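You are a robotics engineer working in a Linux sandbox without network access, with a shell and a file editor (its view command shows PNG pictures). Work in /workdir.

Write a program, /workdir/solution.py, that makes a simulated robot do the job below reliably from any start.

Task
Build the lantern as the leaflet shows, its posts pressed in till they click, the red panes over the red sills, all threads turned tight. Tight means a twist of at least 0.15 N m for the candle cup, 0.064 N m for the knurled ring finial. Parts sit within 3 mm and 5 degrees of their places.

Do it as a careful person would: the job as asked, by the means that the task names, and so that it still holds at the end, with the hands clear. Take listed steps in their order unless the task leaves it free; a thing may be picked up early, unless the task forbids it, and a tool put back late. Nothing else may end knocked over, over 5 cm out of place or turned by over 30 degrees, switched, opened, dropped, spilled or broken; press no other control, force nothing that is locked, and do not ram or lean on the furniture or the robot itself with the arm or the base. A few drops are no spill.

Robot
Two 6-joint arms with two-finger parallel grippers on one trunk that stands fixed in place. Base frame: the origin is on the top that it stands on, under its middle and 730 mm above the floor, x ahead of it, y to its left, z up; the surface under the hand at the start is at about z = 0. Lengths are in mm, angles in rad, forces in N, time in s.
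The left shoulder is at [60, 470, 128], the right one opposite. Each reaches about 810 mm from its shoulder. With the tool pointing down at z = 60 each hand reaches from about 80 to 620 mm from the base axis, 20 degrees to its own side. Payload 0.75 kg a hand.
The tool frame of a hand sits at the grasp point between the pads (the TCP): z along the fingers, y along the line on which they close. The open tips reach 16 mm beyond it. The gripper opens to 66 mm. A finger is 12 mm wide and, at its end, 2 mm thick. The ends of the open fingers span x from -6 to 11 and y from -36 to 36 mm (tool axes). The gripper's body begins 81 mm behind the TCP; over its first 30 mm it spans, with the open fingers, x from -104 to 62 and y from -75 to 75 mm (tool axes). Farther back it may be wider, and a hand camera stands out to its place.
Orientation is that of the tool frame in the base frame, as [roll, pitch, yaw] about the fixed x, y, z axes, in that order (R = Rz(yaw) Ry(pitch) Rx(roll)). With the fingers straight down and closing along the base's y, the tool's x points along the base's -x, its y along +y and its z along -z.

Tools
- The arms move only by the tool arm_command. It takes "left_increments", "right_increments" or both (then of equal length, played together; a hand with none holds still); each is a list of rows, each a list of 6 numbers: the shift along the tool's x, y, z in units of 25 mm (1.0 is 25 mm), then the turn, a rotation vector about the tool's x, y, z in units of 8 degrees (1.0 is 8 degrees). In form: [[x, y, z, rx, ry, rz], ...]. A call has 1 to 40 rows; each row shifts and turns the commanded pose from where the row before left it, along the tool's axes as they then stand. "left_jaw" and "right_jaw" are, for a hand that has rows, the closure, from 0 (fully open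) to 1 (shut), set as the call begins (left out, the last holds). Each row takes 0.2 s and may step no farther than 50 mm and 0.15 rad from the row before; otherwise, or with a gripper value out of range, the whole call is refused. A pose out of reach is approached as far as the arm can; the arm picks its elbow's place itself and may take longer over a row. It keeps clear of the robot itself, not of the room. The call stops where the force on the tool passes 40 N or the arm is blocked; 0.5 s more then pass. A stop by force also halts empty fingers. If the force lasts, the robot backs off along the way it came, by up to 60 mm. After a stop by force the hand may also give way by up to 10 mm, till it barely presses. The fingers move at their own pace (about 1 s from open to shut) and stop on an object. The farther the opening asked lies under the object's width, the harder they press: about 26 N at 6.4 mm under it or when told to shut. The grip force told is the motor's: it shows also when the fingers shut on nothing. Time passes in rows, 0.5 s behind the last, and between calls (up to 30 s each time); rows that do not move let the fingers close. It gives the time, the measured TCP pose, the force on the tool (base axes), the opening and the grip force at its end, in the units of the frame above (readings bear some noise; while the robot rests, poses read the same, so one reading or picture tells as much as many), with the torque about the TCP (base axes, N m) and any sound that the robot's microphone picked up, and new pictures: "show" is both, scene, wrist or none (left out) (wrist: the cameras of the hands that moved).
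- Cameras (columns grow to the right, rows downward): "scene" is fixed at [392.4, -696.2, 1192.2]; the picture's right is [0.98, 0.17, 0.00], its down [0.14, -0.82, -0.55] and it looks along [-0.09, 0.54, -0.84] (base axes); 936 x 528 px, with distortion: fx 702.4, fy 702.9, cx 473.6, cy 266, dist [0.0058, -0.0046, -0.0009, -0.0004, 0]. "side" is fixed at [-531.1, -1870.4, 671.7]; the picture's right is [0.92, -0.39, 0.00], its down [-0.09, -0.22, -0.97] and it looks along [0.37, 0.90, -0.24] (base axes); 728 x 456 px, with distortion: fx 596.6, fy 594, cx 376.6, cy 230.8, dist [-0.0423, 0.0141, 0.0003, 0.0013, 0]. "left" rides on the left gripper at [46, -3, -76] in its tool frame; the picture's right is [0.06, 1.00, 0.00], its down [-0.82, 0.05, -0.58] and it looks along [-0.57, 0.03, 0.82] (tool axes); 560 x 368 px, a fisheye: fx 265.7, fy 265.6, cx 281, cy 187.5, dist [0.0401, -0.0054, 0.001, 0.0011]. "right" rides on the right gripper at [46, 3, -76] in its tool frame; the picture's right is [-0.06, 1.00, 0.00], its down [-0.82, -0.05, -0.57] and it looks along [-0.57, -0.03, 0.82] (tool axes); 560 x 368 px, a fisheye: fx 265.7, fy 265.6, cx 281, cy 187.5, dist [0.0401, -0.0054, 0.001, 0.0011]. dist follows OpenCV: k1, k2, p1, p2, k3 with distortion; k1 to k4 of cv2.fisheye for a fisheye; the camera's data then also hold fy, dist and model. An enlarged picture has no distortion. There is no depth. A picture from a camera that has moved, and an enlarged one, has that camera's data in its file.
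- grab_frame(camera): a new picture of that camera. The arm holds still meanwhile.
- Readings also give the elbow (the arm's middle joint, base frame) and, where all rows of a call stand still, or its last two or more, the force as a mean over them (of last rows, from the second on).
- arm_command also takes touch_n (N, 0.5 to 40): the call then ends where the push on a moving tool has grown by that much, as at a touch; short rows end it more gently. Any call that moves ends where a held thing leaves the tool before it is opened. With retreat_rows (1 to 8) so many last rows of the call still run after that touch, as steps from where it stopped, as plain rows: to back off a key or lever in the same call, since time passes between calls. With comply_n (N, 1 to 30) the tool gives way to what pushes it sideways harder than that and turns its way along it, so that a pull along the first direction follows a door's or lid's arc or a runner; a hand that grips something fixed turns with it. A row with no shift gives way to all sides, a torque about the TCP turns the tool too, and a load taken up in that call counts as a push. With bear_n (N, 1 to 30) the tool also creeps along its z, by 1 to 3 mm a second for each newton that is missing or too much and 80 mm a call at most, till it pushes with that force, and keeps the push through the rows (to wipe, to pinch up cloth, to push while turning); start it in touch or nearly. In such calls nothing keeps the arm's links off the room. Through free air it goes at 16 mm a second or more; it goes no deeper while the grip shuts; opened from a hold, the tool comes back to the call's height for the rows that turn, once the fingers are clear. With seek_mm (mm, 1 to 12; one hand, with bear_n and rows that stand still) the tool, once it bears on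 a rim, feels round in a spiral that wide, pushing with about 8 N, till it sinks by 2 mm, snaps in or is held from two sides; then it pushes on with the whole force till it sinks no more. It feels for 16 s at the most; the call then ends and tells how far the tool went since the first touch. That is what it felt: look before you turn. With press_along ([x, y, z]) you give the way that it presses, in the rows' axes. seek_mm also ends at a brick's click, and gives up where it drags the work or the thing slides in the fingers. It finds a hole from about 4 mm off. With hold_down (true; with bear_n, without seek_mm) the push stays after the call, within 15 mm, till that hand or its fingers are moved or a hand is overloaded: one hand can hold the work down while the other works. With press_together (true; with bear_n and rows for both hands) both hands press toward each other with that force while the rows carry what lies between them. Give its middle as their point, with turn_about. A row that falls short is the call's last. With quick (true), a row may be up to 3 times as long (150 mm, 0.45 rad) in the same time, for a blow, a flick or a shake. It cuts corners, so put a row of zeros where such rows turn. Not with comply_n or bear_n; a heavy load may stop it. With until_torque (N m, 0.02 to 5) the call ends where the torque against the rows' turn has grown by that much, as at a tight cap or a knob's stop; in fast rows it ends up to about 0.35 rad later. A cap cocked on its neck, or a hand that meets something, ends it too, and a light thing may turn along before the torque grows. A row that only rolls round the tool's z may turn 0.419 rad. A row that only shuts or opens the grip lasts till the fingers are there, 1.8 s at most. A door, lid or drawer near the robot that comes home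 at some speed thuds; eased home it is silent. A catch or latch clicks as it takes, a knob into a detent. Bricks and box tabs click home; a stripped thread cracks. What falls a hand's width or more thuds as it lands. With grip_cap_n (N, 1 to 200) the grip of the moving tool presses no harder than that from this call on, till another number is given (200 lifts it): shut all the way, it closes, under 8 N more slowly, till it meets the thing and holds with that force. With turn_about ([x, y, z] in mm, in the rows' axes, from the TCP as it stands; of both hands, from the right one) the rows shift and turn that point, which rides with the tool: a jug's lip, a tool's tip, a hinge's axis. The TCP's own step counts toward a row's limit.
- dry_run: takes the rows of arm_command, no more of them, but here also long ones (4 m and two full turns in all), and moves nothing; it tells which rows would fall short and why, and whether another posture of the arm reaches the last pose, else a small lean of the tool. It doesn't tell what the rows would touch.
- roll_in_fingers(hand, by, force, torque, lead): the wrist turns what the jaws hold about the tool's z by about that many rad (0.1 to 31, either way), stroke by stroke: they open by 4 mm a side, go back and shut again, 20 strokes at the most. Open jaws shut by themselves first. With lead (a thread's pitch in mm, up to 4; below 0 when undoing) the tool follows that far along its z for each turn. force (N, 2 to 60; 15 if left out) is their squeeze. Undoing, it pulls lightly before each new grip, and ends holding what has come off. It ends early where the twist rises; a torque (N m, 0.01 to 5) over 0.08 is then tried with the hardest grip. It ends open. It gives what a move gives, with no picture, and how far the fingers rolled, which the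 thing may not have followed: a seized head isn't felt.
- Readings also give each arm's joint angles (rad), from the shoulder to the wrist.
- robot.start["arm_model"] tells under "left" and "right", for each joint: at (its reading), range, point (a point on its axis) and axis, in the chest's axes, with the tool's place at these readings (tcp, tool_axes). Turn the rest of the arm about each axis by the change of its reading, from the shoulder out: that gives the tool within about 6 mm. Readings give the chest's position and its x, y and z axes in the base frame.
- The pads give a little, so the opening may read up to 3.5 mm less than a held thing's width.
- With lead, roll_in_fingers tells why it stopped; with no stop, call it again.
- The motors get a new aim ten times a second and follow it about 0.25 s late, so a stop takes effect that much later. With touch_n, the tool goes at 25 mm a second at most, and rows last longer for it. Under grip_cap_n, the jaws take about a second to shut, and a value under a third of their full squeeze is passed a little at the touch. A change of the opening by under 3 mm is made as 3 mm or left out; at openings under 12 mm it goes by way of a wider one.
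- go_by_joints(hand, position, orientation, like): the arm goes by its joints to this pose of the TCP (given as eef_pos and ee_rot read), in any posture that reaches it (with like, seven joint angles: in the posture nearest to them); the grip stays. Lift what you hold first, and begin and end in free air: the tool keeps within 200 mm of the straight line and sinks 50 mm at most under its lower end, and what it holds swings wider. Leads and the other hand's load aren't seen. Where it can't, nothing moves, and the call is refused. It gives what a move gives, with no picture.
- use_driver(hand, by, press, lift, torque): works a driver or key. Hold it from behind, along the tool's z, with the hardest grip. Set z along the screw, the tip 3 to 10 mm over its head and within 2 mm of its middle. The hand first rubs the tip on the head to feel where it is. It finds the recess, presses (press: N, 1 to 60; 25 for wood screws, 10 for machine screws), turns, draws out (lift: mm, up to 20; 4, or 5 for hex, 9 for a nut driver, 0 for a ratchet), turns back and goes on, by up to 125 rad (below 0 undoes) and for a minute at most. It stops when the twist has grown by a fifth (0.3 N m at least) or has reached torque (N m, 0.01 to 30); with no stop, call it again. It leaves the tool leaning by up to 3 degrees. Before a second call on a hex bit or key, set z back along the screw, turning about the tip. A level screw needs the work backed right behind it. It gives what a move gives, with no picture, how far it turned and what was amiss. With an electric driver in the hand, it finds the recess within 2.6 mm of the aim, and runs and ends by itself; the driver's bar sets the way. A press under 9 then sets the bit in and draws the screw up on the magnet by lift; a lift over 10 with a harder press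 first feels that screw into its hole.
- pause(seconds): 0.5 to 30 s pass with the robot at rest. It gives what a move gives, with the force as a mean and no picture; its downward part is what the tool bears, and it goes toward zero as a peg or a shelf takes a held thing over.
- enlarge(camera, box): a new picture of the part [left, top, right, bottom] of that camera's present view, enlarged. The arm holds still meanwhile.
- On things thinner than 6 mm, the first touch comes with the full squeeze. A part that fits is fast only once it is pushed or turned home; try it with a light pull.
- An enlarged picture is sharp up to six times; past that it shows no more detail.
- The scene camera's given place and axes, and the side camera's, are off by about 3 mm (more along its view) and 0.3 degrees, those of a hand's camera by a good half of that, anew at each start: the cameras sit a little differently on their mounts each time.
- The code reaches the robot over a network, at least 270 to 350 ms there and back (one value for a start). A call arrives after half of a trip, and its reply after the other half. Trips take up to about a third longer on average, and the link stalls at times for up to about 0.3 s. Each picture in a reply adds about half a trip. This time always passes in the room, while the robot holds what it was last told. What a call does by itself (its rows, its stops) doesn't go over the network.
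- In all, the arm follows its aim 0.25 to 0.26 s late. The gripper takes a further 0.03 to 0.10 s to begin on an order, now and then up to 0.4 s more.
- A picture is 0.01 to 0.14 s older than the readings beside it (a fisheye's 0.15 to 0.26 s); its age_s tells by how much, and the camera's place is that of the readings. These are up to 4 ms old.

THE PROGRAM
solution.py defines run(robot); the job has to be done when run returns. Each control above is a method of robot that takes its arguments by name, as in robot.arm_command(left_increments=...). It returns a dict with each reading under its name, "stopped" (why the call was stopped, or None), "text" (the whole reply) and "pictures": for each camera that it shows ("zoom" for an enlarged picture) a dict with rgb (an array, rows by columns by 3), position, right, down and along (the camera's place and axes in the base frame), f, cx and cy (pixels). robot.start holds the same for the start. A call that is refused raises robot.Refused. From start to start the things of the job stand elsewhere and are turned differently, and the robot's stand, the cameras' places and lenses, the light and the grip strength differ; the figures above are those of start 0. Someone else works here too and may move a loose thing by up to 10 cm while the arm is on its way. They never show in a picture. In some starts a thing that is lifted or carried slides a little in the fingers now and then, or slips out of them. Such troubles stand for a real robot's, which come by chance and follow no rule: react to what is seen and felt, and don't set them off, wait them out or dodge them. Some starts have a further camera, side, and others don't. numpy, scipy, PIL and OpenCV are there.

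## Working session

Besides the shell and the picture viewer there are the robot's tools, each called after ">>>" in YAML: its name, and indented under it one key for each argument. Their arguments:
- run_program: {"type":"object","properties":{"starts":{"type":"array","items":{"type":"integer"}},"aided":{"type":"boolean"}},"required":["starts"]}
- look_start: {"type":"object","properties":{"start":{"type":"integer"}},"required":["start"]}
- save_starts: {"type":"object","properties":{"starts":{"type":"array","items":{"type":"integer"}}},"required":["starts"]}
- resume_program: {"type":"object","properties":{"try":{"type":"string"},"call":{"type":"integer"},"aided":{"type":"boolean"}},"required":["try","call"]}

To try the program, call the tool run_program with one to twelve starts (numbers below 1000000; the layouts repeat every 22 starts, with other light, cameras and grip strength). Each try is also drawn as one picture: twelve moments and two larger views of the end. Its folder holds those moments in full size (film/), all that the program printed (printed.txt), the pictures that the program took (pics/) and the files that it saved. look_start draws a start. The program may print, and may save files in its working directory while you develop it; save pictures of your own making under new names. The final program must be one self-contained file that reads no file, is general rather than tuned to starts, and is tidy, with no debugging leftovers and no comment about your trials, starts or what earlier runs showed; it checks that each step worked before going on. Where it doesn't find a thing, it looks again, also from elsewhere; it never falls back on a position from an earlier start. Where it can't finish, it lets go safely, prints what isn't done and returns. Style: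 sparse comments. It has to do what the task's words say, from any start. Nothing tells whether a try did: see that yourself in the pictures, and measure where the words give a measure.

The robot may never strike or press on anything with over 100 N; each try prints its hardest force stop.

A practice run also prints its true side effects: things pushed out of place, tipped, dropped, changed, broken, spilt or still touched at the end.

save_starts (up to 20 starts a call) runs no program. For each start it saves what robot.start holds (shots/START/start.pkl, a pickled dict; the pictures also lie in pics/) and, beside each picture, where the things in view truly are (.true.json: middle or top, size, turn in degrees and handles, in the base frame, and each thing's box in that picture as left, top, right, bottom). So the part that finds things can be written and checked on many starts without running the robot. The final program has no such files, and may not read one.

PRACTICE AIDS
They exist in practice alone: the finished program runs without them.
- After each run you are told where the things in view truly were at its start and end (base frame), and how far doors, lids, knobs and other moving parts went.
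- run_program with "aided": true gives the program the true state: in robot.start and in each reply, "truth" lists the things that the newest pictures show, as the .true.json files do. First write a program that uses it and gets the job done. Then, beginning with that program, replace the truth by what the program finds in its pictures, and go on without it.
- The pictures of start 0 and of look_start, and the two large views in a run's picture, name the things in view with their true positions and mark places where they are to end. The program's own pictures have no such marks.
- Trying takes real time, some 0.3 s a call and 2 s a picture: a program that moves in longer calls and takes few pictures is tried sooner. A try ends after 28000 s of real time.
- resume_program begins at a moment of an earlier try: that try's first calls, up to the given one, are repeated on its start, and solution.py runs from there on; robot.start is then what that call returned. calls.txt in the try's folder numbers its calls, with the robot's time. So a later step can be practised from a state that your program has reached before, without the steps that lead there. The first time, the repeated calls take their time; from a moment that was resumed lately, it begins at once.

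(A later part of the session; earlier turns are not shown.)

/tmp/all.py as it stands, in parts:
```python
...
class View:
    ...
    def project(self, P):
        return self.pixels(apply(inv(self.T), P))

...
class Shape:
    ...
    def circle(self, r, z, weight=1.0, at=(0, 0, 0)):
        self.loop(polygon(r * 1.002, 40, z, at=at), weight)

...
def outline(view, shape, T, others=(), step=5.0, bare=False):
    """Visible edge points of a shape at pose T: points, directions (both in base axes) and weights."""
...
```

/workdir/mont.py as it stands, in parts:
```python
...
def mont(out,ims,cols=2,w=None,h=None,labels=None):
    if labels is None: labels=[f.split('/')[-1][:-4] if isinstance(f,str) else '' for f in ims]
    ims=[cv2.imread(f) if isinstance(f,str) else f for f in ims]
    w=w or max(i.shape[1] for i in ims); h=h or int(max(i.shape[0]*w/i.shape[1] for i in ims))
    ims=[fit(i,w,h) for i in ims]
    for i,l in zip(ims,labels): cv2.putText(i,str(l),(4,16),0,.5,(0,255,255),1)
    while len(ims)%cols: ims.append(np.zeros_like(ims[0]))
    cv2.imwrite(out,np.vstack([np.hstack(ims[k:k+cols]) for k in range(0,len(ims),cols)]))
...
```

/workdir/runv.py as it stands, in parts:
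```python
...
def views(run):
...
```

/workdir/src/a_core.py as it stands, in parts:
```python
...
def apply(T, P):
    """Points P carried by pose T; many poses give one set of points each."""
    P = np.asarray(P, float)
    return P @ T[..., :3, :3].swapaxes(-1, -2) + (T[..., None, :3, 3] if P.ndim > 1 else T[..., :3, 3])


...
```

>>> run_program:
  starts: [55,73,61,72,69,67,58,60,52,59,63,64]

```text
start 55: the program ran to its end; ended at 2157 s after 894 calls; force stops 0; side effects: none; picture: runs/020_start55/film.png
truly, at the start (base frame, mm): red glass pane middle [229.0, -168.0, 60.0], turned -92.0 degrees; brass flower panel middle [226.0, -258.0, 60.0], turned -92.0 degrees; red glass pane middle [303.0, -170.0, 60.0], turned -92.0 degrees; brass flower panel middle [301.0, -260.0, 60.0], turned -92.0 degrees; red glass pane middle [378.0, -172.0, 60.0], turned -92.0 degrees; brass flower panel middle [376.0, -262.0, 60.0], turned -92.0 degrees; pillar candle middle [112.0, -217.0, 18.0], turned -91.0 degrees; crown ring middle [408.0, 205.0, 15.0], turned -92.0 degrees; lantern dome middle [465.0, 409.0, 56.0], turned -87.0 degrees; fluted post middle [215.0, 197.0, 73.0], turned -92.0 degrees; fluted post middle [216.0, 257.0, 73.0], turned -92.0 degrees; fluted post middle [218.0, 317.0, 73.0], turned -92.0 degrees; fluted post middle [280.0, 195.0, 73.0], turned -92.0 degrees; fluted post middle [281.0, 255.0, 73.0], turned -92.0 degrees; fluted post middle [283.0, 315.0, 73.0], turned -92.0 degrees; candle cup middle [154.0, 360.0, 15.0], turned 88.0 degrees
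truly, at the end (base frame, mm): red glass pane middle [354.0, 79.0, 85.0], turned -34.0 degrees; brass flower panel middle [380.0, 26.0, 85.0], turned -94.0 degrees; red glass pane middle [263.0, 36.0, 85.0], turned -94.0 degrees; brass flower panel middle [295.0, 84.0, 85.0], turned -154.0 degrees; red glass pane middle [346.0, -22.0, 85.0], turned -154.0 degrees; brass flower panel middle [287.0, -18.0, 85.0], turned -34.0 degrees; pillar candle middle [321.0, 31.0, 56.0], turned 172.0 degrees; crown ring middle [321.0, 31.0, 141.0], turned -35.0 degrees; lantern dome middle [321.0, 31.0, 185.0], turned -157.0 degrees; fluted post middle [265.0, 69.0, 82.0], turned 146.0 degrees; fluted post middle [316.0, -37.0, 82.0], turned 145.0 degrees; fluted post middle [377.0, -8.0, 82.0], turned -156.0 degrees; fluted post middle [326.0, 98.0, 82.0], turned -35.0 degrees; fluted post middle [260.0, 1.0, 82.0], turned -35.0 degrees; fluted post middle [382.0, 60.0, 82.0], turned -35.0 degrees; candle cup middle [321.0, 31.0, 34.0], turned 42.0 degrees
OK [] 17

start 73: the program ran to its end; ended at 2166 s after 942 calls; force stops 0; side effects: none; picture: runs/020_start73/film.png
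truly, at the start (base frame, mm): red glass pane middle [273.0, -142.0, 60.0], turned -93.0 degrees; brass flower panel middle [268.0, -231.0, 60.0], turned -93.0 degrees; red glass pane middle [348.0, -146.0, 60.0], turned -93.0 degrees; brass flower panel middle [343.0, -236.0, 60.0], turned -93.0 degrees; red glass pane middle [423.0, -150.0, 60.0], turned -93.0 degrees; brass flower panel middle [418.0, -240.0, 60.0], turned -93.0 degrees; pillar candle middle [205.0, -374.0, 23.0], turned 59.0 degrees; crown ring middle [463.0, 227.0, 15.0], turned -93.0 degrees; lantern dome middle [507.0, 455.0, 57.0], turned 92.0 degrees; fluted post middle [270.0, 224.0, 73.0], turned -93.0 degrees; fluted post middle [273.0, 284.0, 73.0], turned -93.0 degrees; fluted post middle [276.0, 344.0, 73.0], turned -93.0 degrees; fluted post middle [335.0, 221.0, 73.0], turned -93.0 degrees; fluted post middle [338.0, 281.0, 73.0], turned -93.0 degrees; fluted post middle [341.0, 340.0, 73.0], turned -93.0 degrees; candle cup middle [220.0, 460.0, 18.0], turned 18.0 degrees
truly, at the end (base frame, mm): red glass pane middle [413.0, 101.0, 85.0], turned -38.0 degrees; brass flower panel middle [341.0, 9.0, 85.0], turned -38.0 degrees; red glass pane middle [399.0, 0.0, 85.0], turned -158.0 degrees; brass flower panel middle [435.0, 46.0, 85.0], turned -98.0 degrees; red glass pane middle [319.0, 63.0, 85.0], turned -98.0 degrees; brass flower panel middle [356.0, 110.0, 85.0], turned -158.0 degrees; crown ring middle [376.0, 56.0, 141.0], turned -38.0 degrees; lantern dome middle [377.0, 56.0, 185.0], turned 20.0 degrees; fluted post middle [324.0, 97.0, 82.0], turned -38.0 degrees; fluted post middle [314.0, 29.0, 82.0], turned -98.0 degrees; fluted post middle [431.0, 13.0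, 82.0], turned -97.0 degrees; fluted post middle [387.0, 122.0, 82.0], turned -159.0 degrees; fluted post middle [440.0, 80.0, 82.0], turned -159.0 degrees; fluted post middle [368.0, -12.0, 82.0], turned -98.0 degrees; candle cup middle [377.0, 55.0, 34.0], turned -140.0 degrees; knurled ring finial middle [377.0, 56.0, 245.0], turned -25.0 degrees
OK [] 17 751:finial is not where it was; 766:finial is not where it was

start 61: the program ran to its end; ended at 2298 s after 916 calls; force stops 0; side effects: none; picture: runs/020_start61/film.png
truly, at the start (base frame, mm): red glass pane middle [272.0, -149.0, 60.0], turned -91.0 degrees; brass flower panel middle [270.0, -239.0, 60.0], turned -91.0 degrees; red glass pane middle [347.0, -151.0, 60.0], turned -91.0 degrees; brass flower panel middle [345.0, -241.0, 60.0], turned -91.0 degrees; red glass pane middle [422.0, -152.0, 60.0], turned -91.0 degrees; brass flower panel middle [420.0, -242.0, 60.0], turned -91.0 degrees; pillar candle middle [142.0, -186.0, 18.0], turned 89.0 degrees; crown ring middle [447.0, 226.0, 15.0], turned -91.0 degrees; lantern dome middle [471.0, 421.0, 57.0], turned -158.0 degrees; fluted post middle [254.0, 216.0, 73.0], turned -91.0 degrees; fluted post middle [255.0, 276.0, 73.0], turned -91.0 degrees; fluted post middle [256.0, 336.0, 73.0], turned -91.0 degrees; fluted post middle [319.0, 215.0, 73.0], turned -91.0 degrees; fluted post middle [320.0, 275.0, 73.0], turned -91.0 degrees; fluted post middle [321.0, 335.0, 73.0], turned -91.0 degrees; candle cup middle [210.0, 430.0, 25.0], turned -56.0 degrees
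truly, at the end (base frame, mm): red glass pane middle [398.0, 98.0, 85.0], turned -32.0 degrees; brass flower panel middle [337.0, -2.0, 85.0], turned -32.0 degrees; red glass pane middle [395.0, -3.0, 85.0], turned -152.0 degrees; brass flower panel middle [427.0, 46.0, 85.0], turned -92.0 degrees; red glass pane middle [309.0, 50.0, 85.0], turned -92.0 degrees; brass flower panel middle [339.0, 101.0, 85.0], turned -152.0 degrees; pillar candle middle [367.0, 49.0, 56.0], turned -58.0 degrees; crown ring middle [368.0, 48.0, 141.0], turned -92.0 degrees; lantern dome middle [368.0, 48.0, 185.0], turned 146.0 degrees; fluted post middle [310.0, 84.0, 82.0], turned -29.0 degrees; fluted post middle [369.0, 116.0, 82.0], turned -32.0 degrees; fluted post middle [308.0, 16.0, 82.0], turned -30.0 degrees; fluted post middle [425.0, 12.0, 82.0], turned -92.0 degrees; fluted post middle [365.0, -20.0, 82.0], turned -92.0 degrees; fluted post middle [427.0, 80.0, 82.0], turned -92.0 degrees; candle cup middle [367.0, 48.0, 34.0], turned 64.0 degrees
OK [] 17 93:left arm was stopped in row 5 (left hand): held thing left tool; commanded pose is now measured one; 619:right arm was stopped in row 7 (right hand): held thing left tool; commanded pose is now measured one

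start 72: the program ran to its end; ended at 2698 s after 1123 calls; force stops 0; side effects: none; picture: runs/020_start72/film.png
truly, at the start (base frame, mm): red glass pane middle [272.0, -171.0, 60.0], turned -88.0 degrees; brass flower panel middle [275.0, -261.0, 60.0], turned -88.0 degrees; red glass pane middle [347.0, -169.0, 60.0], turned -88.0 degrees; brass flower panel middle [350.0, -259.0, 60.0], turned -88.0 degrees; red glass pane middle [422.0, -166.0, 60.0], turned -88.0 degrees; brass flower panel middle [425.0, -256.0, 60.0], turned -88.0 degrees; pillar candle middle [152.0, -320.0, 18.0], turned 90.0 degrees; crown ring middle [429.0, 212.0, 15.0], turned -88.0 degrees; lantern dome middle [318.0, 447.0, 55.0], turned 126.0 degrees; fluted post middle [237.0, 193.0, 73.0], turned -88.0 degrees; fluted post middle [235.0, 253.0, 73.0], turned -88.0 degrees; fluted post middle [233.0, 312.0, 73.0], turned -88.0 degrees; fluted post middle [302.0, 195.0, 73.0], turned -88.0 degrees; fluted post middle [300.0, 255.0, 73.0], turned -88.0 degrees; fluted post middle [298.0, 315.0, 73.0], turned -88.0 degrees; candle cup middle [143.0, 327.0, 15.0], turned -12.0 degrees
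truly, at the end (base frame, mm): red glass pane middle [384.0, 85.0, 85.0], turned -29.0 degrees; brass flower panel middle [328.0, -19.0, 85.0], turned -29.0 degrees; red glass pane middle [298.0, 32.0, 85.0], turned -89.0 degrees; brass flower panel middle [326.0, 83.0, 85.0], turned -148.0 degrees; red glass pane middle [388.0, -17.0, 85.0], turned -149.0 degrees; brass flower panel middle [415.0, 34.0, 85.0], turned -89.0 degrees; pillar candle middle [357.0, 32.0, 56.0], turned -71.0 degrees; crown ring middle [357.0, 33.0, 141.0], turned -89.0 degrees; lantern dome middle [357.0, 33.0, 185.0], turned 88.0 degrees; fluted post middle [358.0, -35.0, 82.0], turned 152.0 degrees; fluted post middle [355.0, 101.0, 82.0], turned 32.0 degrees; fluted post middle [297.0, 66.0, 82.0], turned 31.0 degrees; fluted post middle [416.0, 1.0, 82.0], turned -28.0 degrees; fluted post middle [415.0, 69.0, 82.0], turned 152.0 degrees; fluted post middle [298.0, -2.0, 82.0], turned 31.0 degrees; candle cup middle [357.0, 33.0, 34.0], turned 145.0 degrees
OK [] 17 178:candle cup does not go in; 325:no clear way for right arm; 840:brass pane does not sit in its place

start 69: the program ran to its end; ended at 2075 s after 862 calls; force stops 0; side effects: none; picture: runs/020_start69/film.png
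truly, at the start (base frame, mm): red glass pane middle [260.0, -203.0, 60.0], turned -98.0 degrees; brass flower panel middle [247.0, -292.0, 60.0], turned -98.0 degrees; red glass pane middle [334.0, -214.0, 60.0], turned -98.0 degrees; brass flower panel middle [322.0, -303.0, 60.0], turned -98.0 degrees; red glass pane middle [408.0, -224.0, 60.0], turned -98.0 degrees; brass flower panel middle [396.0, -313.0, 60.0], turned -98.0 degrees; pillar candle middle [195.0, -441.0, 23.0], turned -121.0 degrees; crown ring middle [480.0, 147.0, 15.0], turned -98.0 degrees; lantern dome middle [547.0, 385.0, 55.0], turned -33.0 degrees; fluted post middle [287.0, 161.0, 73.0], turned -98.0 degrees; fluted post middle [296.0, 221.0, 73.0], turned -98.0 degrees; fluted post middle [304.0, 280.0, 73.0], turned -98.0 degrees; fluted post middle [352.0, 152.0, 73.0], turned -98.0 degrees; fluted post middle [360.0, 212.0, 73.0], turned -98.0 degrees; fluted post middle [368.0, 271.0, 73.0], turned -98.0 degrees; candle cup middle [211.0, 464.0, 15.0], turned 100.0 degrees
truly, at the end (base frame, mm): red glass pane middle [417.0, 36.0, 85.0], turned -43.0 degrees; brass flower panel middle [337.0, -51.0, 85.0], turned -43.0 degrees; red glass pane middle [395.0, -64.0, 85.0], turned -162.0 degrees; brass flower panel middle [360.0, 49.0, 85.0], turned -162.0 degrees; red glass pane middle [320.0, 4.0, 85.0], turned -103.0 degrees; pillar candle middle [378.0, -8.0, 56.0], turned 180.0 degrees; crown ring middle [377.0, -8.0, 141.0], turned -43.0 degrees; lantern dome middle [377.0, -8.0, 185.0], turned -106.0 degrees; fluted post middle [428.0, -54.0, 82.0], turned -102.0 degrees; fluted post middle [327.0, 38.0, 82.0], turned -43.0 degrees; fluted post middle [392.0,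 58.0, 82.0], turned -42.0 degrees; fluted post middle [363.0, -74.0, 82.0], turned -162.0 degrees; fluted post middle [442.0, 12.0, 82.0], turned -102.0 degrees; fluted post middle [313.0, -28.0, 82.0], turned -103.0 degrees; knurled ring finial middle [377.0, -8.0, 245.0], turned 87.0 degrees; flannel middle [336.0, -642.0, 20.0], its own corners [[212.0, -579.0, 1.0], [252.0, -644.0, 1.0], [383.0, -740.0, 1.0], [414.0, -536.0, 1.0]], 29% lying open
OK [] 17

start 67: the program ran to its end; ended at 2044 s after 878 calls; force stops 0; side effects: none; picture: runs/020_start67/film.png
truly, at the start (base frame, mm): red glass pane middle [289.0, -181.0, 60.0], turned -91.0 degrees; brass flower panel middle [288.0, -271.0, 60.0], turned -91.0 degrees; red glass pane middle [364.0, -182.0, 60.0], turned -91.0 degrees; brass flower panel middle [363.0, -272.0, 60.0], turned -91.0 degrees; red glass pane middle [439.0, -183.0, 60.0], turned -91.0 degrees; brass flower panel middle [438.0, -273.0, 60.0], turned -91.0 degrees; pillar candle middle [230.0, -428.0, 18.0], turned 177.0 degrees; crown ring middle [464.0, 194.0, 15.0], turned -91.0 degrees; lantern dome middle [510.0, 395.0, 57.0], turned -47.0 degrees; fluted post middle [271.0, 184.0, 73.0], turned -91.0 degrees; fluted post middle [272.0, 244.0, 73.0], turned -91.0 degrees; fluted post middle [273.0, 304.0, 73.0], turned -91.0 degrees; fluted post middle [336.0, 183.0, 73.0], turned -91.0 degrees; fluted post middle [337.0, 243.0, 73.0], turned -91.0 degrees; fluted post middle [337.0, 303.0, 73.0], turned -91.0 degrees; candle cup middle [256.0, 443.0, 15.0], turned -81.0 degrees
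truly, at the end (base frame, mm): red glass pane middle [412.0, 70.0, 85.0], turned -31.0 degrees; brass flower panel middle [352.0, -30.0, 85.0], turned -31.0 degrees; red glass pane middle [410.0, -31.0, 85.0], turned -152.0 degrees; brass flower panel middle [441.0, 19.0, 85.0], turned -91.0 degrees; red glass pane middle [323.0, 22.0, 85.0], turned -91.0 degrees; brass flower panel middle [354.0, 72.0, 85.0], turned -151.0 degrees; pillar candle middle [381.0, 20.0, 56.0], turned -52.0 degrees; crown ring middle [381.0, 20.0, 141.0], turned -32.0 degrees; lantern dome middle [381.0, 20.0, 185.0], turned -94.0 degrees; fluted post middle [380.0, -48.0, 82.0], turned 149.0 degrees; fluted post middle [383.0, 88.0, 82.0], turned 149.0 degrees; fluted post middle [323.0, 56.0, 82.0], turned -31.0 degrees; fluted post middle [440.0, -15.0, 82.0], turned -150.0 degrees; fluted post middle [322.0, -12.0, 82.0], turned -31.0 degrees; fluted post middle [441.0, 53.0, 82.0], turned -31.0 degrees; candle cup middle [382.0, 20.0, 34.0], turned -42.0 degrees
OK [] 17 701:finial is not where it was

start 58: the program ran to its end; ended at 1903 s after 778 calls; force stops 2, the hardest at 52 N; side effects: none; picture: runs/020_start58/film.png
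truly, at the start (base frame, mm): red glass pane middle [251.0, -193.0, 60.0], turned -93.0 degrees; brass flower panel middle [247.0, -283.0, 60.0], turned -93.0 degrees; red glass pane middle [326.0, -197.0, 60.0], turned -93.0 degrees; brass flower panel middle [322.0, -287.0, 60.0], turned -93.0 degrees; red glass pane middle [401.0, -200.0, 60.0], turned -93.0 degrees; brass flower panel middle [397.0, -290.0, 60.0], turned -93.0 degrees; pillar candle middle [177.0, -339.0, 33.0], turned -163.0 degrees; crown ring middle [438.0, 176.0, 15.0], turned -93.0 degrees; lantern dome middle [479.0, 387.0, 57.0], turned 107.0 degrees; fluted post middle [244.0, 172.0, 73.0], turned -93.0 degrees; fluted post middle [247.0, 232.0, 73.0], turned -93.0 degrees; fluted post middle [250.0, 292.0, 73.0], turned -93.0 degrees; fluted post middle [309.0, 169.0, 73.0], turned -93.0 degrees; fluted post middle [312.0, 229.0, 73.0], turned -93.0 degrees; fluted post middle [315.0, 289.0, 73.0], turned -93.0 degrees; candle cup middle [186.0, 306.0, 15.0], turned -167.0 degrees
truly, at the end (base frame, mm): red glass pane middle [383.0, 56.0, 85.0], turned -34.0 degrees; brass flower panel middle [324.0, 60.0, 85.0], turned -153.0 degrees; red glass pane middle [291.0, 11.0, 85.0], turned -94.0 degrees; brass flower panel middle [409.0, 4.0, 85.0], turned -93.0 degrees; red glass pane middle [376.0, -46.0, 85.0], turned -154.0 degrees; brass flower panel middle [318.0, -42.0, 85.0], turned -34.0 degrees; pillar candle middle [350.0, 7.0, 56.0], turned -138.0 degrees; crown ring middle [351.0, 6.0, 141.0], turned 26.0 degrees; lantern dome middle [134.0, -103.0, 34.0], turned 149.0 degrees; fluted post middle [289.0, -24.0, 82.0], turned 148.0 degrees; fluted post middle [354.0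, 75.0, 82.0], turned 148.0 degrees; fluted post middle [294.0, 44.0, 82.0], turned 26.0 degrees; fluted post middle [411.0, 37.0, 82.0], turned -154.0 degrees; fluted post middle [346.0, -61.0, 82.0], turned -33.0 degrees; fluted post middle [407.0, -31.0, 82.0], turned -33.0 degrees; candle cup middle [350.0, 7.0, 34.0], turned 7.0 degrees
FAILED ['finial'] 17 696:right arm was stopped in row 3 (right hand): force on tool passed its limit at 40 N (readings are from after stop); commanded pose is now measured one; 705:finial cannot be seen at its place; 726:finial is not where it was; 739:finial is not where it was; 752:finial is not where it was; 763:finial is not where it was; 774:finial is not where it was

start 60: the program ran to its end; ended at 2008 s after 847 calls; force stops 0; side effects: none; picture: runs/020_start60/film.png
truly, at the start (base frame, mm): red glass pane middle [253.0, -121.0, 60.0], turned -89.0 degrees; brass flower panel middle [255.0, -211.0, 60.0], turned -89.0 degrees; red glass pane middle [328.0, -119.0, 60.0], turned -89.0 degrees; brass flower panel middle [330.0, -209.0, 60.0], turned -89.0 degrees; red glass pane middle [403.0, -117.0, 60.0], turned -89.0 degrees; brass flower panel middle [405.0, -207.0, 60.0], turned -89.0 degrees; pillar candle middle [216.0, -209.0, 33.0], turned 146.0 degrees; crown ring middle [413.0, 261.0, 15.0], turned -89.0 degrees; lantern dome middle [458.0, 509.0, 53.0], turned -52.0 degrees; fluted post middle [220.0, 244.0, 73.0], turned -89.0 degrees; fluted post middle [219.0, 304.0, 73.0], turned -89.0 degrees; fluted post middle [217.0, 364.0, 73.0], turned -89.0 degrees; fluted post middle [285.0, 245.0, 73.0], turned -89.0 degrees; fluted post middle [284.0, 305.0, 73.0], turned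 -89.0 degrees; fluted post middle [282.0, 365.0, 73.0], turned -89.0 degrees; candle cup middle [220.0, 471.0, 25.0], turned 39.0 degrees
truly, at the end (base frame, mm): red glass pane middle [369.0, 133.0, 85.0], turned -30.0 degrees; brass flower panel middle [310.0, 31.0, 85.0], turned -30.0 degrees; red glass pane middle [281.0, 82.0, 85.0], turned -90.0 degrees; brass flower panel middle [311.0, 134.0, 85.0], turned 30.0 degrees; red glass pane middle [369.0, 31.0, 85.0], turned -150.0 degrees; brass flower panel middle [398.0, 82.0, 85.0], turned -90.0 degrees; pillar candle middle [340.0, 82.0, 56.0], turned 175.0 degrees; crown ring middle [340.0, 82.0, 141.0], turned -91.0 degrees; lantern dome middle [340.0, 82.0, 185.0], turned -153.0 degrees; fluted post middle [281.0, 116.0, 82.0], turned -30.0 degrees; fluted post middle [340.0, 150.0, 82.0], turned -31.0 degrees; fluted post middle [281.0, 48.0, 82.0], turned -30.0 degrees; fluted post middle [399.0, 48.0, 82.0], turned -150.0 degrees; fluted post middle [399.0, 116.0, 82.0], turned -90.0 degrees; fluted post middle [340.0, 14.0, 82.0], turned -90.0 degrees; candle cup middle [340.0, 82.0, 34.0], turned 2.0 degrees
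OK [] 17 742:finial does not screw down; 746:finial is not where it was

start 52: the program ran to its end; ended at 1872 s after 796 calls; force stops 0; side effects: none; picture: runs/020_start52/film.png
truly, at the start (base frame, mm): red glass pane middle [303.0, -132.0, 60.0], turned -85.0 degrees; brass flower panel middle [311.0, -222.0, 60.0], turned -85.0 degrees; red glass pane middle [378.0, -126.0, 60.0], turned -85.0 degrees; brass flower panel middle [386.0, -216.0, 60.0], turned -85.0 degrees; red glass pane middle [453.0, -119.0, 60.0], turned -85.0 degrees; brass flower panel middle [460.0, -209.0, 60.0], turned -85.0 degrees; pillar candle middle [190.0, -285.0, 18.0], turned -81.0 degrees; crown ring middle [439.0, 259.0, 15.0], turned -85.0 degrees; lantern dome middle [526.0, 458.0, 53.0], turned 21.0 degrees; fluted post middle [248.0, 229.0, 73.0], turned -85.0 degrees; fluted post middle [243.0, 289.0, 73.0], turned -85.0 degrees; fluted post middle [238.0, 349.0, 73.0], turned -85.0 degrees; fluted post middle [313.0, 235.0, 73.0], turned -85.0 degrees; fluted post middle [308.0, 295.0, 73.0], turned -85.0 degrees; fluted post middle [303.0, 354.0, 73.0], turned -85.0 degrees; candle cup middle [209.0, 506.0, 15.0], turned 30.0 degrees
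truly, at the end (base frame, mm): red glass pane middle [401.0, 128.0, 85.0], turned -26.0 degrees; brass flower panel middle [348.0, 22.0, 85.0], turned -26.0 degrees; red glass pane middle [407.0, 27.0, 85.0], turned -146.0 degrees; brass flower panel middle [341.0, 125.0, 85.0], turned -146.0 degrees; red glass pane middle [316.0, 73.0, 85.0], turned -86.0 degrees; brass flower panel middle [433.0, 80.0, 85.0], turned -86.0 degrees; pillar candle middle [375.0, 75.0, 56.0], turned 13.0 degrees; crown ring middle [374.0, 75.0, 141.0], turned -87.0 degrees; lantern dome middle [374.0, 74.0, 185.0], turned -27.0 degrees; fluted post middle [317.0, 38.0, 82.0], turned -27.0 degrees; fluted post middle [313.0, 106.0, 82.0], turned 33.0 degrees; fluted post middle [370.0, 144.0, 82.0], turned -27.0 degrees; fluted post middle [378.0, 8.0, 82.0], turned -146.0 degrees; fluted post middle [431.0, 113.0, 82.0], turned -26.0 degrees; fluted post middle [435.0, 45.0, 82.0], turned -86.0 degrees; candle cup middle [374.0, 76.0, 34.0], turned -86.0 degrees
FAILED ['finial'] 17 722:finial is not where it was; 735:finial is not where it was; 748:finial is not where it was; 759:finial is not where it was; 770:finial is not where it was; 781:finial is not where it was; 792:finial is not where it was

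start 59: the program ran to its end; ended at 2120 s after 914 calls; force stops 0; side effects: none; picture: runs/020_start59/film.png
truly, at the start (base frame, mm): red glass pane middle [297.0, -142.0, 60.0], turned -88.0 degrees; brass flower panel middle [301.0, -232.0, 60.0], turned -88.0 degrees; red glass pane middle [372.0, -139.0, 60.0], turned -88.0 degrees; brass flower panel middle [376.0, -229.0, 60.0], turned -88.0 degrees; red glass pane middle [447.0, -137.0, 60.0], turned -88.0 degrees; brass flower panel middle [451.0, -227.0, 60.0], turned -88.0 degrees; pillar candle middle [189.0, -333.0, 18.0], turned -86.0 degrees; crown ring middle [453.0, 242.0, 15.0], turned -88.0 degrees; lantern dome middle [489.0, 422.0, 57.0], turned -23.0 degrees; fluted post middle [260.0, 222.0, 73.0], turned -88.0 degrees; fluted post middle [258.0, 282.0, 73.0], turned -88.0 degrees; fluted post middle [256.0, 342.0, 73.0], turned -88.0 degrees; fluted post middle [325.0, 224.0, 73.0], turned -88.0 degrees; fluted post middle [323.0, 284.0, 73.0], turned -88.0 degrees; fluted post middle [321.0, 344.0, 73.0], turned -88.0 degrees; candle cup middle [139.0, 311.0, 15.0], turned 123.0 degrees
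truly, at the end (base frame, mm): red glass pane middle [413.0, 106.0, 85.0], turned -31.0 degrees; brass flower panel middle [353.0, 6.0, 85.0], turned -31.0 degrees; red glass pane middle [411.0, 4.0, 85.0], turned -151.0 degrees; brass flower panel middle [355.0, 107.0, 85.0], turned -151.0 degrees; red glass pane middle [324.0, 57.0, 85.0], turned -91.0 degrees; brass flower panel middle [442.0, 55.0, 85.0], turned -91.0 degrees; pillar candle middle [383.0, 55.0, 56.0], turned 25.0 degrees; crown ring middle [383.0, 55.0, 141.0], turned -32.0 degrees; lantern dome middle [383.0, 55.0, 185.0], turned -94.0 degrees; fluted post middle [384.0, 124.0, 82.0], turned -31.0 degrees; fluted post middle [324.0, 91.0, 82.0], turned -31.0 degrees; fluted post middle [323.0, 23.0, 82.0], turned -31.0 degrees; fluted post middle [441.0, 20.0, 82.0], turned -91.0 degrees; fluted post middle [442.0, 88.0, 82.0], turned -92.0 degrees; fluted post middle [381.0, -12.0, 82.0], turned -91.0 degrees; candle cup middle [383.0, 56.0, 34.0], turned 86.0 degrees
OK [] 17 48:candle cup is not where it was

start 63: the program ran to its end; ended at 2024 s after 869 calls; force stops 0; side effects: none; picture: runs/020_start63/film.png
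truly, at the start (base frame, mm): red glass pane middle [257.0, -136.0, 60.0], turned -94.0 degrees; brass flower panel middle [251.0, -226.0, 60.0], turned -94.0 degrees; red glass pane middle [332.0, -141.0, 60.0], turned -94.0 degrees; brass flower panel middle [326.0, -231.0, 60.0], turned -94.0 degrees; red glass pane middle [406.0, -146.0, 60.0], turned -94.0 degrees; brass flower panel middle [400.0, -236.0, 60.0], turned -94.0 degrees; pillar candle middle [202.0, -376.0, 23.0], turned 117.0 degrees; crown ring middle [451.0, 230.0, 15.0], turned -94.0 degrees; lantern dome middle [494.0, 431.0, 57.0], turned -104.0 degrees; fluted post middle [257.0, 230.0, 73.0], turned -94.0 degrees; fluted post middle [261.0, 290.0, 73.0], turned -94.0 degrees; fluted post middle [265.0, 350.0, 73.0], turned -94.0 degrees; fluted post middle [322.0, 226.0, 73.0], turned -94.0 degrees; fluted post middle [326.0, 285.0, 73.0], turned -94.0 degrees; fluted post middle [330.0, 345.0, 73.0], turned -94.0 degrees; candle cup middle [327.0, 465.0, 25.0], turned -124.0 degrees
truly, at the end (base frame, mm): red glass pane middle [398.0, 101.0, 85.0], turned -36.0 degrees; brass flower panel middle [329.0, 6.0, 85.0], turned -36.0 degrees; red glass pane middle [388.0, -1.0, 85.0], turned -156.0 degrees; brass flower panel middle [421.0, 47.0, 85.0], turned -96.0 degrees; red glass pane middle [305.0, 60.0, 85.0], turned -96.0 degrees; brass flower panel middle [340.0, 107.0, 85.0], turned -155.0 degrees; pillar candle middle [364.0, 54.0, 56.0], turned -84.0 degrees; crown ring middle [363.0, 53.0, 141.0], turned 144.0 degrees; lantern dome middle [363.0, 53.0, 185.0], turned -159.0 degrees; fluted post middle [308.0, 93.0, 82.0], turned -37.0 degrees; fluted post middle [370.0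, 121.0, 82.0], turned -36.0 degrees; fluted post middle [418.0, 13.0, 82.0], turned -95.0 degrees; fluted post middle [425.0, 81.0, 82.0], turned -96.0 degrees; fluted post middle [301.0, 25.0, 82.0], turned -156.0 degrees; fluted post middle [356.0, -14.0, 82.0], turned -96.0 degrees; candle cup middle [363.0, 53.0, 34.0], turned -170.0 degrees
OK [] 17

start 64: the program ran to its end; ended at 2221 s after 952 calls; force stops 0; side effects: none; picture: runs/020_start64/film.png
truly, at the start (base frame, mm): red glass pane middle [290.0, -152.0, 60.0], turned -88.0 degrees; brass flower panel middle [294.0, -242.0, 60.0], turned -88.0 degrees; red glass pane middle [365.0, -150.0, 60.0], turned -88.0 degrees; brass flower panel middle [368.0, -239.0, 60.0], turned -88.0 degrees; red glass pane middle [440.0, -147.0, 60.0], turned -88.0 degrees; brass flower panel middle [443.0, -237.0, 60.0], turned -88.0 degrees; pillar candle middle [239.0, -349.0, 33.0], turned -165.0 degrees; crown ring middle [445.0, 232.0, 15.0], turned -88.0 degrees; lantern dome middle [413.0, 481.0, 54.0], turned 7.0 degrees; fluted post middle [253.0, 211.0, 73.0], turned -88.0 degrees; fluted post middle [250.0, 271.0, 73.0], turned -88.0 degrees; fluted post middle [248.0, 331.0, 73.0], turned -88.0 degrees; fluted post middle [318.0, 214.0, 73.0], turned -88.0 degrees; fluted post middle [315.0, 274.0, 73.0], turned -88.0 degrees; fluted post middle [313.0, 334.0, 73.0], turned -88.0 degrees; candle cup middle [237.0, 387.0, 25.0], turned -160.0 degrees
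truly, at the end (base frame, mm): red glass pane middle [404.0, 100.0, 85.0], turned -31.0 degrees; brass flower panel middle [344.0, -2.0, 85.0], turned -31.0 degrees; red glass pane middle [314.0, 49.0, 85.0], turned -91.0 degrees; brass flower panel middle [344.0, 100.0, 85.0], turned -151.0 degrees; red glass pane middle [402.0, -3.0, 85.0], turned -150.0 degrees; pillar candle middle [374.0, 50.0, 56.0], turned -178.0 degrees; crown ring middle [374.0, 49.0, 141.0], turned -31.0 degrees; lantern dome middle [374.0, 49.0, 185.0], turned -94.0 degrees; fluted post middle [314.0, 15.0, 82.0], turned -30.0 degrees; fluted post middle [374.0, 117.0, 82.0], turned 150.0 degrees; fluted post middle [315.0, 83.0, 82.0], turned -30.0 degrees; fluted post middle [432.0, 14.0, 82.0], turned -150.0 degrees; fluted post middle [433.0, 82.0, 82.0], turned -31.0 degrees; fluted post middle [373.0, -19.0, 82.0], turned -31.0 degrees; candle cup middle [373.0, 49.0, 34.0], turned -87.0 degrees; knurled ring finial middle [374.0, 49.0, 245.0], turned 103.0 degrees
OK [] 17
```

```bash
cd /workdir; cat lv.sh lg.py runv.py sw.py; for d in runs/020_*; do echo $d $(grep CHECKPOINT $d/log.txt | tail -1); done; ./lv.sh 020_start52 660 740 | cut -c1-200
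```

```text
#!/bin/bash
# lv.sh RUN a b [pattern]
d=$(ls -d runs/$1* | head -1)
awk -v a=$2 -v b=$3 'match($0,/^\[[0-9]+\]/){n=substr($0,2,RLENGTH-2)+0} n>=a&&n<=b' $d/log.txt | grep -E "${4:-.}" | grep -v "> travel" | sed -E 's/ sd \[.*//; s/  +/ /g; s/\[ /[/g; s/\. / /g; s/\.\]/]/g' | cut -c1-170
import pickle,cv2,numpy as np,glob
def rundir(run): return sorted(glob.glob(f'/workdir/runs/{run}*'),key=len)[0]
def load(run):
    f=rundir(run)+'/log.pkl'
    out=[]
    with open(f,'rb') as h:
        while True:
            try: out.append(pickle.load(h))
            except EOFError: break
    return out
def pic(e,c=None):
    ps=e['r']['pictures']; p=dict(ps[c or list(ps)[0]])
    p['rgb']=cv2.imdecode(np.frombuffer(p['rgb'],np.uint8),1)[...,::-1].copy(); return p
from dev import *
def views(run):
    L={e['n']:e for e in load(run)}; V,F=pickle.load(open(rundir(run)+'/fits.pkl','rb')); out={}
    for n,T,bl,th in V:
        v=View(pic(L[n])); v.T=T; v.blockers=[(eval(s),U,m) for s,U,m in bl]; v.n=n; v.zoom=L[n]['name']=='enlarge'; v.cam=L[n]['kw']['camera']
        v.things=[]
        for name,s,U,firm,placed in th:
            t=Thing(name,eval(s),U,None,firm); t.placed=placed; v.things.append(t)
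        v.fits=[(eval(s),U,sc) for m,_,s,U,sc in F if m==n]; out[n]=v
    return out
def show(run,ns=None,cols=3,w=560,plain=False,out='v/a.png',kit=True):
    V=views(run); ims=[]; ns=[n for n in (ns or V) if n in V]
    for n in ns:
        v=V[n]; k=w/v.size[0]
        if plain: im=v.rgb[...,::-1].copy()
        else:
            fs=[(s,U) for s,U,_ in v.fits]; known=[(t.shape,t.T) for t in v.things if not any(t.shape is s and norm(t.T[:3,3]-U[:3,3])<30 for s,U in fs)]
            im=draw(v,known if kit else [],fs,k,step=7,col=(0,255,0))
            for s,U in fs:
                P,D,_=outline(v,s,U,known,4)
                for p in (v.project(P)+.5)*k-.5: cv2.circle(im,(int(p[0]*16),int(p[1]*16)),10,(255,0,255),-1,cv2.LINE_AA,4)
        ims.append(im)
    mont(out,ims,cols,w,labels=ns)
if __name__=='__main__':
    a=sys.argv; show(a[1],eval(a[2]) if len(a)>2 else None,**(eval('dict(%s)'%a[3]) if len(a)>3 else {}))
import sys,re,glob
d=glob.glob('runs/%s*'%sys.argv[1])[0]; a,b=int(sys.argv[2]),int(sys.argv[3]); line=''
for l in open(d+'/log.txt'):
    m=re.match(r'\[(\d+)\] +(.*)',l)
    if not m or not a<=int(m[1])<=b: continue
    t=m[2].split()
    if t[0]=='=swing': line+=' '+t[1].replace('0.','.')
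    elif t[0]=='=feel': line+='(%s)'%t[1].replace('0.','.')
    elif t[0]=='=measure': print(line); line='%s h=%s'%(m[1],t[1])
    elif t[0]=='=grip' and t[2]=='(0,': line+=' w'+t[-1]
    elif t[0]=='=stroke': line+=' -> %s/%s l%s lim %s'%(t[1],t[2],t[4],t[5].strip('[') or t[6])
    elif t[0] in('!','!!','=sight_in','=track'): line+=' |'+' '.join(t)[:90]
print(line)
runs/020_start52 [796] CHECKPOINT finial cpu 297 real 4570 rss 220
runs/020_start55 [893] CHECKPOINT finial cpu 198 real 5899 rss 217
runs/020_start58 [778] CHECKPOINT finial cpu 289 real 4698 rss 216
runs/020_start59 [913] CHECKPOINT finial cpu 181 real 6197 rss 213
runs/020_start60 [845] CHECKPOINT finial cpu 244 real 6094 rss 212
runs/020_start61 [915] CHECKPOINT finial cpu 372 real 6479 rss 226
runs/020_start63 [868] CHECKPOINT finial cpu 183 real 5994 rss 212
runs/020_start64 [951] CHECKPOINT finial cpu 248 real 6806 rss 221
runs/020_start67 [877] CHECKPOINT finial cpu 202 real 6106 rss 218
runs/020_start69 [861] CHECKPOINT finial cpu 191 real 6063 rss 221
runs/020_start72 [1122] CHECKPOINT finial cpu 301 real 7257 rss 223
runs/020_start73 [941] CHECKPOINT finial cpu 191 real 6118 rss 222
[661] look left 0.65/0.12 UNPLACED corr [0 0 0 0 0 0]
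[661] fit RING score 0.92/0.84 n 194 x [0.1 0.2 -0.4 -0.5 -0.1 -0 ]
[661] =take crown ring left lean 0 w 11.3 hold [1.5 0.2 -1.3 0.2 -0.5 0 ]
[661] > insert left 
[661] > bring left 
[662] > line_up left 
[663] look left 0.63/0.59 corr [-1 0.4 0.5 -0.2 -0.2 0.3]
[663] fit RING score 0.75/0.64 n 196 x [0.2 -0.1 0 -0.4 -0.1 0.1]
[663] > vantage right 
[665] look right zoom 0.72/0.61 corr [-0.3 0.2 -0.2 0 -0 -0.1]
[665] fit RING score 0.84/0.68 n 436 x [-0.5 -0.3 -1 0.7 -0.1 -0.5]
[665] SEEN crown ring [-1.7 -3.2 19.8 0.2 0.1 0.2] +- [0.4 0.9 0.6] from [0.2 0.8 -0.5] F [4 -6 -0]
[670] settle calls 4 left [-0 0.3 3.9 -0.1 0.1 0.1]
[670] > vantage right 
[672] look right zoom 0.70/0.65 corr [-0.9 0.2 -0.3 0 -0.1 -0.2]
[672] fit RING score 0.90/0.84 n 457 x [0.1 -0.2 0.3 0.2 -0.3 -0.2]
[672] SEEN crown ring [0.1 0.1 13.1 0.1 0 -0 ] +- [0.4 0.5 0.5] from [0.5 0.5 -0.7] F [-0 1 -2]
[673] > vantage right 
[674] look right zoom 0.69/0.59 corr [-0.1 -0.2 -0 0 -0 0 ]
[674] fit RING score 0.88/0.83 n 453 x [0.2 -0.2 -0 0.1 -0.2 0 ]
[674] SEEN crown ring [0.4 -0.1 1.6 1.1 0.9 -0.1] +- [0.5 0.5 0.7] from [0.5 0.5 -0.7] F [-3 3 -1]
[674] =enters crown ring True
[674] > lower left 
[674] > let_go left 
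[675] =grip left (29.3,) 29.4
[675] > withdraw left
[676] > track right
[677] fit BOARD score 0.78/0.67 n 321 x [0.9 -1.1 -1.2 0 0.1 -0.1]
[677] look right 0.78/0.67 corr [-0.9 1 1.2 -0 -0.1 0.1]
[677] > vantage right 
[679] fit BOARD score 0.81/0.67 n 250 x [1.3 -0.5 -0.9 0.1 0.1 0.1]
[679] look right 0.81/0.67 corr [-1.3 0.5 0.9 -0.1 -0.2 -0.1]
[679] =track [-3.1 0.8 0 0 0 -1.5]
[679] > verify right 
[679] > sight_in crown ring right 
[680] look right zoom 0.69/0.57 corr [0.8 -0.6 -1.4 -0 0.1 -0.1]
[680] fit RING score 0.85/0.82 n 481 x [0.2 -0.2 0.1 -0.1 -0 -0 ]
[680] =sight_in crown ring True [0.2 -0.2 -0 -0.1 -0 -0 ]
[680] CHECKPOINT crown ring cpu 222 real 3999 rss 220
[680] STEP 15 dome
[680] > mount 
[680] > take dome left 
[680] > approach dome left 
[682] look left 0.93/0.00 corr [1.5 0.2 0.7 -0 -0.2 0.1]
[682] fit DOME score 0.85/0.74 n 186 x [-0.6 1.3 -1.8 -0.3 -1 0.1]
[685] look left 0.93/0.00 UNPLACED corr [0 0 0 0 0 0]
[685] fit DOME score 0.85/0.79 n 227 x [0 0.1 -0 0 0.2 -0.1]
[687] settle calls 1 left [-0.4 -0.2 -0.8 0.2 0.2 0 ]
[688] =grip left (0,) 23.0
[690] look left 0.89/0.00 UNPLACED corr [0 0 0 0 0 0]
[690] fit DOME score 0.83/0.74 n 210 x [-0.1 -0.3 -0 -0.3 0.1 -0.1]
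[690] =take dome left lean 30 w 23.0 hold [-0.7 -0.2 0.1 0.2 -0.4 0 ]
[690] > insert left 
[690] > bring left 
[692] > line_up left 
[693] look left 0.00/0.00 UNPLACED corr [0 0 0 0 0 0]
[693] fit DOME score 0.85/0.72 n 206 x [0.3 -0.1 0 -0.1 -0.1 0 ]
[693] > vantage right 
[695] look right zoom 0.75/0.72 corr [-0.8 0.1 -0.1 -0.1 -0.1 -0.1]
[695] fit DOME score 0.69/0.56 n 363 x [-1.5 -0 -0.4 0.3 -0.1 -0.4]
[695] fit DOME score 0.69/0.57 n 364 x [-1.5 -0 -0.5 0.3 -0 -0.4]
[695] SEEN dome [-2.1 4.5 20.7 0.9 -0.2 -0.4] +- [1 1.8 1.1] from [0.4 0.8 -0.5] F [4 -5 1]
[701] settle calls 5 left [0.1 -0.3 4.7 -0 -0.6 0.1]
[701] > vantage right 
[703] look right zoom 0.79/0.75 corr [-0.2 0.4 0.5 -0.2 -0 -0.2]
[703] fit DOME score 0.74/0.65 n 408 x [0.4 -0.1 0.1 0 -0.1 -0.3]
[703] fit DOME score 0.74/0.66 n 410 x [0.4 -0.1 0.2 0.1 -0.2 -0.4]
[703] SEEN dome [0.5 0.3 11.4 -0.1 -0.6 0 ] +- [0.3 0.8 0.5] from [-0 0.9 -0.5] F [1 -1 -2]
[704] > vantage right 
[706] look right zoom 0.74/0.56 corr [-0.3 1.2 0.3 -0.3 0.2 0 ]
[706] fit DOME score 0.74/0.61 n 382 x [-0.1 0.3 0.4 0.4 0.2 -0.3]
[706] fit DOME score 0.75/0.61 n 382 x [-0.1 0.3 0.4 0.4 0.2 -0.3]
[706] SEEN dome [1.4 -1.5 5.4 0.7 0 -0.2] +- [0.6 0.6 0.6] from [0.6 0.6 -0.5] F [-2 3 3]
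[706] =enters dome False
[707] > line_up left 
[708] look left 0.78/0.00 UNPLACED corr [0 0 0 0 0 0]
[708] fit DOME score 0.85/0.68 n 207 x [1 -0.6 0.7 -0.6 -0.5 0.5]
[708] > vantage right 
[709] look right zoom 0.75/0.63 corr [0.2 0 0.1 -0 0 0 ]
[709] fit DOME score 0.72/0.57 n 379 x [-1.2 0.5 -0.7 0.5 0.7 -0.7]
[709] fit DOME score 0.72/0.57 n 380 x [-1.2 0.5 -0.8 0.5 0.8 -0.7]
[709] SEEN dome [-0.5 0.7 10.3 0.6 -0.1 -0.3] +- [1.4 1.4 1.2] from [0.6 0.6 -0.5] F [2 -3 -3]
[709] > vantage right 
[711] look right zoom 0.75/0.56 corr [-0.5 -0.3 1.1 -0 -0 -0.2]
[711] fit DOME score 0.73/0.64 n 409 x [-0.4 -0.4 1.2 -0.4 -0.1 -0.3]
[711] fit DOME score 0.75/0.68 n 410 x [-0.1 -0.1 1.5 0.1 -0.5 -0.4]
[711] SEEN dome [-0.6 0.7 10.9 0.6 -0.2 -0.5] +- [0.3 0.6 0.4] from [0 0.9 -0.5] F [2 -3 -3]
[712] > vantage right 
[714] look right zoom 0.75/0.62 corr [-0.1 0.6 0.1 -0.2 0.1 -0.2]
[714] fit DOME score 0.68/0.50 n 385 x [0.3 0.1 -0.3 0.1 -0.1 0.1]
[714] fit DOME score 0.69/0.59 n 388 x [-1.1 0.1 -0.4 0.1 0.9 0.7]
[714] SEEN dome [0.6 -1.2 2 1.1 0.2 -0.5] +- [0.4 0.6 0.5] from [0.4 0.7 -0.5] F [-1 0 0]
[714] =enters dome True
[714] > lower left 
[714] > let_go left 
[715] =grip left (40.8,) 40.7
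[715] > withdraw left
[716] > track right
[717] fit BOARD score 0.76/0.65 n 227 x [0.1 -0.6 0.6 -0.3 -0.2 0 ]
[717] look right 0.76/0.65 corr [-0.1 0.6 -0.6 0.3 0.2 -0 ]
[717] > vantage right 
[719] fit BOARD score 0.78/0.66 n 205 x [-0.3 -0.2 -0.4 -0 -0.1 0 ]
[719] look right 0.78/0.66 corr [0.3 0.2 0.4 0 0.1 -0 ]
[719] =track [-3.1 0.8 0 0 0 -1.5]
[719] > verify right 
[719] > sight_in dome right 
[720] look right zoom 0.75/0.61 corr [-0.3 0.1 -0.5 -0.2 -0.1 -0.2]
[720] fit DOME score 0.70/0.49 n 407 x [0.7 -1 0.2 -0.1 0.1 -0.4]
[720] =sight_in dome True [0.8 -0.6 0.1 -0.1 0.1 -0.4]
[720] < mount cpu 9.7
[720] CHECKPOINT dome cpu 231 real 4244 rss 220
[720] STEP 16 finial
[720] > mount 
[720] > take finial right 
[720] > approach finial right 
[722] look right 0.66/0.57 corr [0.2 0.3 -0.3 -0.1 -0 -0.1]
[722] fit FINIAL score 0.55/0.41 n 97 x [1.7 1.8 0.2 -0.1 0.5 2.7]
[722] ! trouble in approach the finial is not where it was
[722] ! trouble in take the finial is not where it was
[722] ! trouble in mount the finial is not where it was
[722] > free left
[723] =grip left (58.7,) 58.8
[723] > withdraw left
[724] > free right
[725] =grip right (60.6,) 60.6
[725] > withdraw right
[726] > track left
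[727] fit BOARD score 0.71/0.63 n 289 x [0.5 0 -1.4 -0.1 0.1 0.1]
[727] look left 0.71/0.63 corr [-0.5 -0 1.4 0.1 -0.1 -0.1]
[727] =track [-3.1 0.8 0 0 0 -1.5]
[727] > mount 
[727] > recover_part finial 
[727] > search 
[727] > vantage right 
[729] look right 0.71/0.57 corr [0.4 0.5 0.5 -0.1 0.1 -0.1]
[729] guesses finial 0.59/0.76[182, 2, 10] 0.49/0.63[181, 1, 10]
[730] guesses finial 0.50/0.67[182, 2, 12] 0.49/0.66[182, 2, 12]
[730] > confirm right finial 
[730] > vantage right 
[732] look right 0.77/0.58 corr [-0.6 -0.6 1.2 -0.1 -0.4 -0.1]
[733] guesses finial 0.45/0.62[182, -1, 11] 0.44/0.59[182, -1, 11]
[733] < search cpu 9.0
[733] < recover_part cpu 9.0
[733] > take finial right 
[733] > approach finial right 
[735] look right 0.64/0.58 corr [0.2 -0 -0.5 -0.1 0 -0.1]
[735] fit FINIAL score 0.53/0.39 n 95 x [0.8 2.8 0.2 0.9 0.6 -2.6]
[735] ! trouble in approach the finial is not where it was
[735] ! trouble in take the finial is not where it was
[735] ! trouble in mount the finial is not where it was
[735] < mount cpu 10.1
[735] > free left
[736] =grip left (66.0,) 65.8
[736] > withdraw left
[737] > free right
[738] =grip right (60.6,) 60.6
[738] > withdraw right
[739] > track left
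[740] fit BOARD score 0.70/0.62 n 293 x [0.3 0.2 -0.6 -0.1 0 -0.1]
[740] look left 0.70/0.62 corr [-0.3 -0.2 0.6 0.1 -0 0.1]
[740] =track [-0.8 -0.5 0 0 0 -1.5]
[740] > mount 
[740] > recover_part finial 
[740] > search 
[740] > vantage right 
```

```bash
cd /workdir && export OMP_NUM_THREADS=1 OPENBLAS_NUM_THREADS=1; cat > crop.py <<'E'
from runv import *
def crops(items,cols=4,w=400,pad=1.0):
    ims=[];labs=[];cache={}
    for run,n in items:
        if run not in cache: cache={run:views(run)}
        v=cache[run][n]; s,U,sc=v.fits[-1]; uv=v.project(apply(U,s.corners)); c=(uv.min(0)+uv.max(0))/2; r=np.ptp(uv,axis=0).max()*pad; k=w/(2*r)
        M=np.array([[k,0,-k*(c[0]-r)],[0,k,-k*(c[1]-r)]]); im=cv2.warpAffine(np.ascontiguousarray(v.rgb[...,::-1]),M,(w,w),flags=cv2.INTER_CUBIC)
        P,D,_=outline(v,s,U,(),6/k)
        for p in v.project(P)@M[:,:2].T+M[:,2]: cv2.circle(im,(int(p[0]*16),int(p[1]*16)),12,(255,0,255),-1,cv2.LINE_AA,4)
        ims.append(im); labs.append('%s %d %.2f'%(run[-2:],n,sc))
    mont('v/a.png',ims,cols,w,labels=labs)
if __name__=='__main__': crops([('%s_start%s'%(sys.argv[1],a.split(':')[0]),int(n)) for a in sys.argv[2:] for n in a.split(':')[1].split(',')])
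E
python crop.py 020 52:722,730,733,735 73:751,766 67:701 58:726,739,752 60:746 59:48
```

```text
(no output)
```

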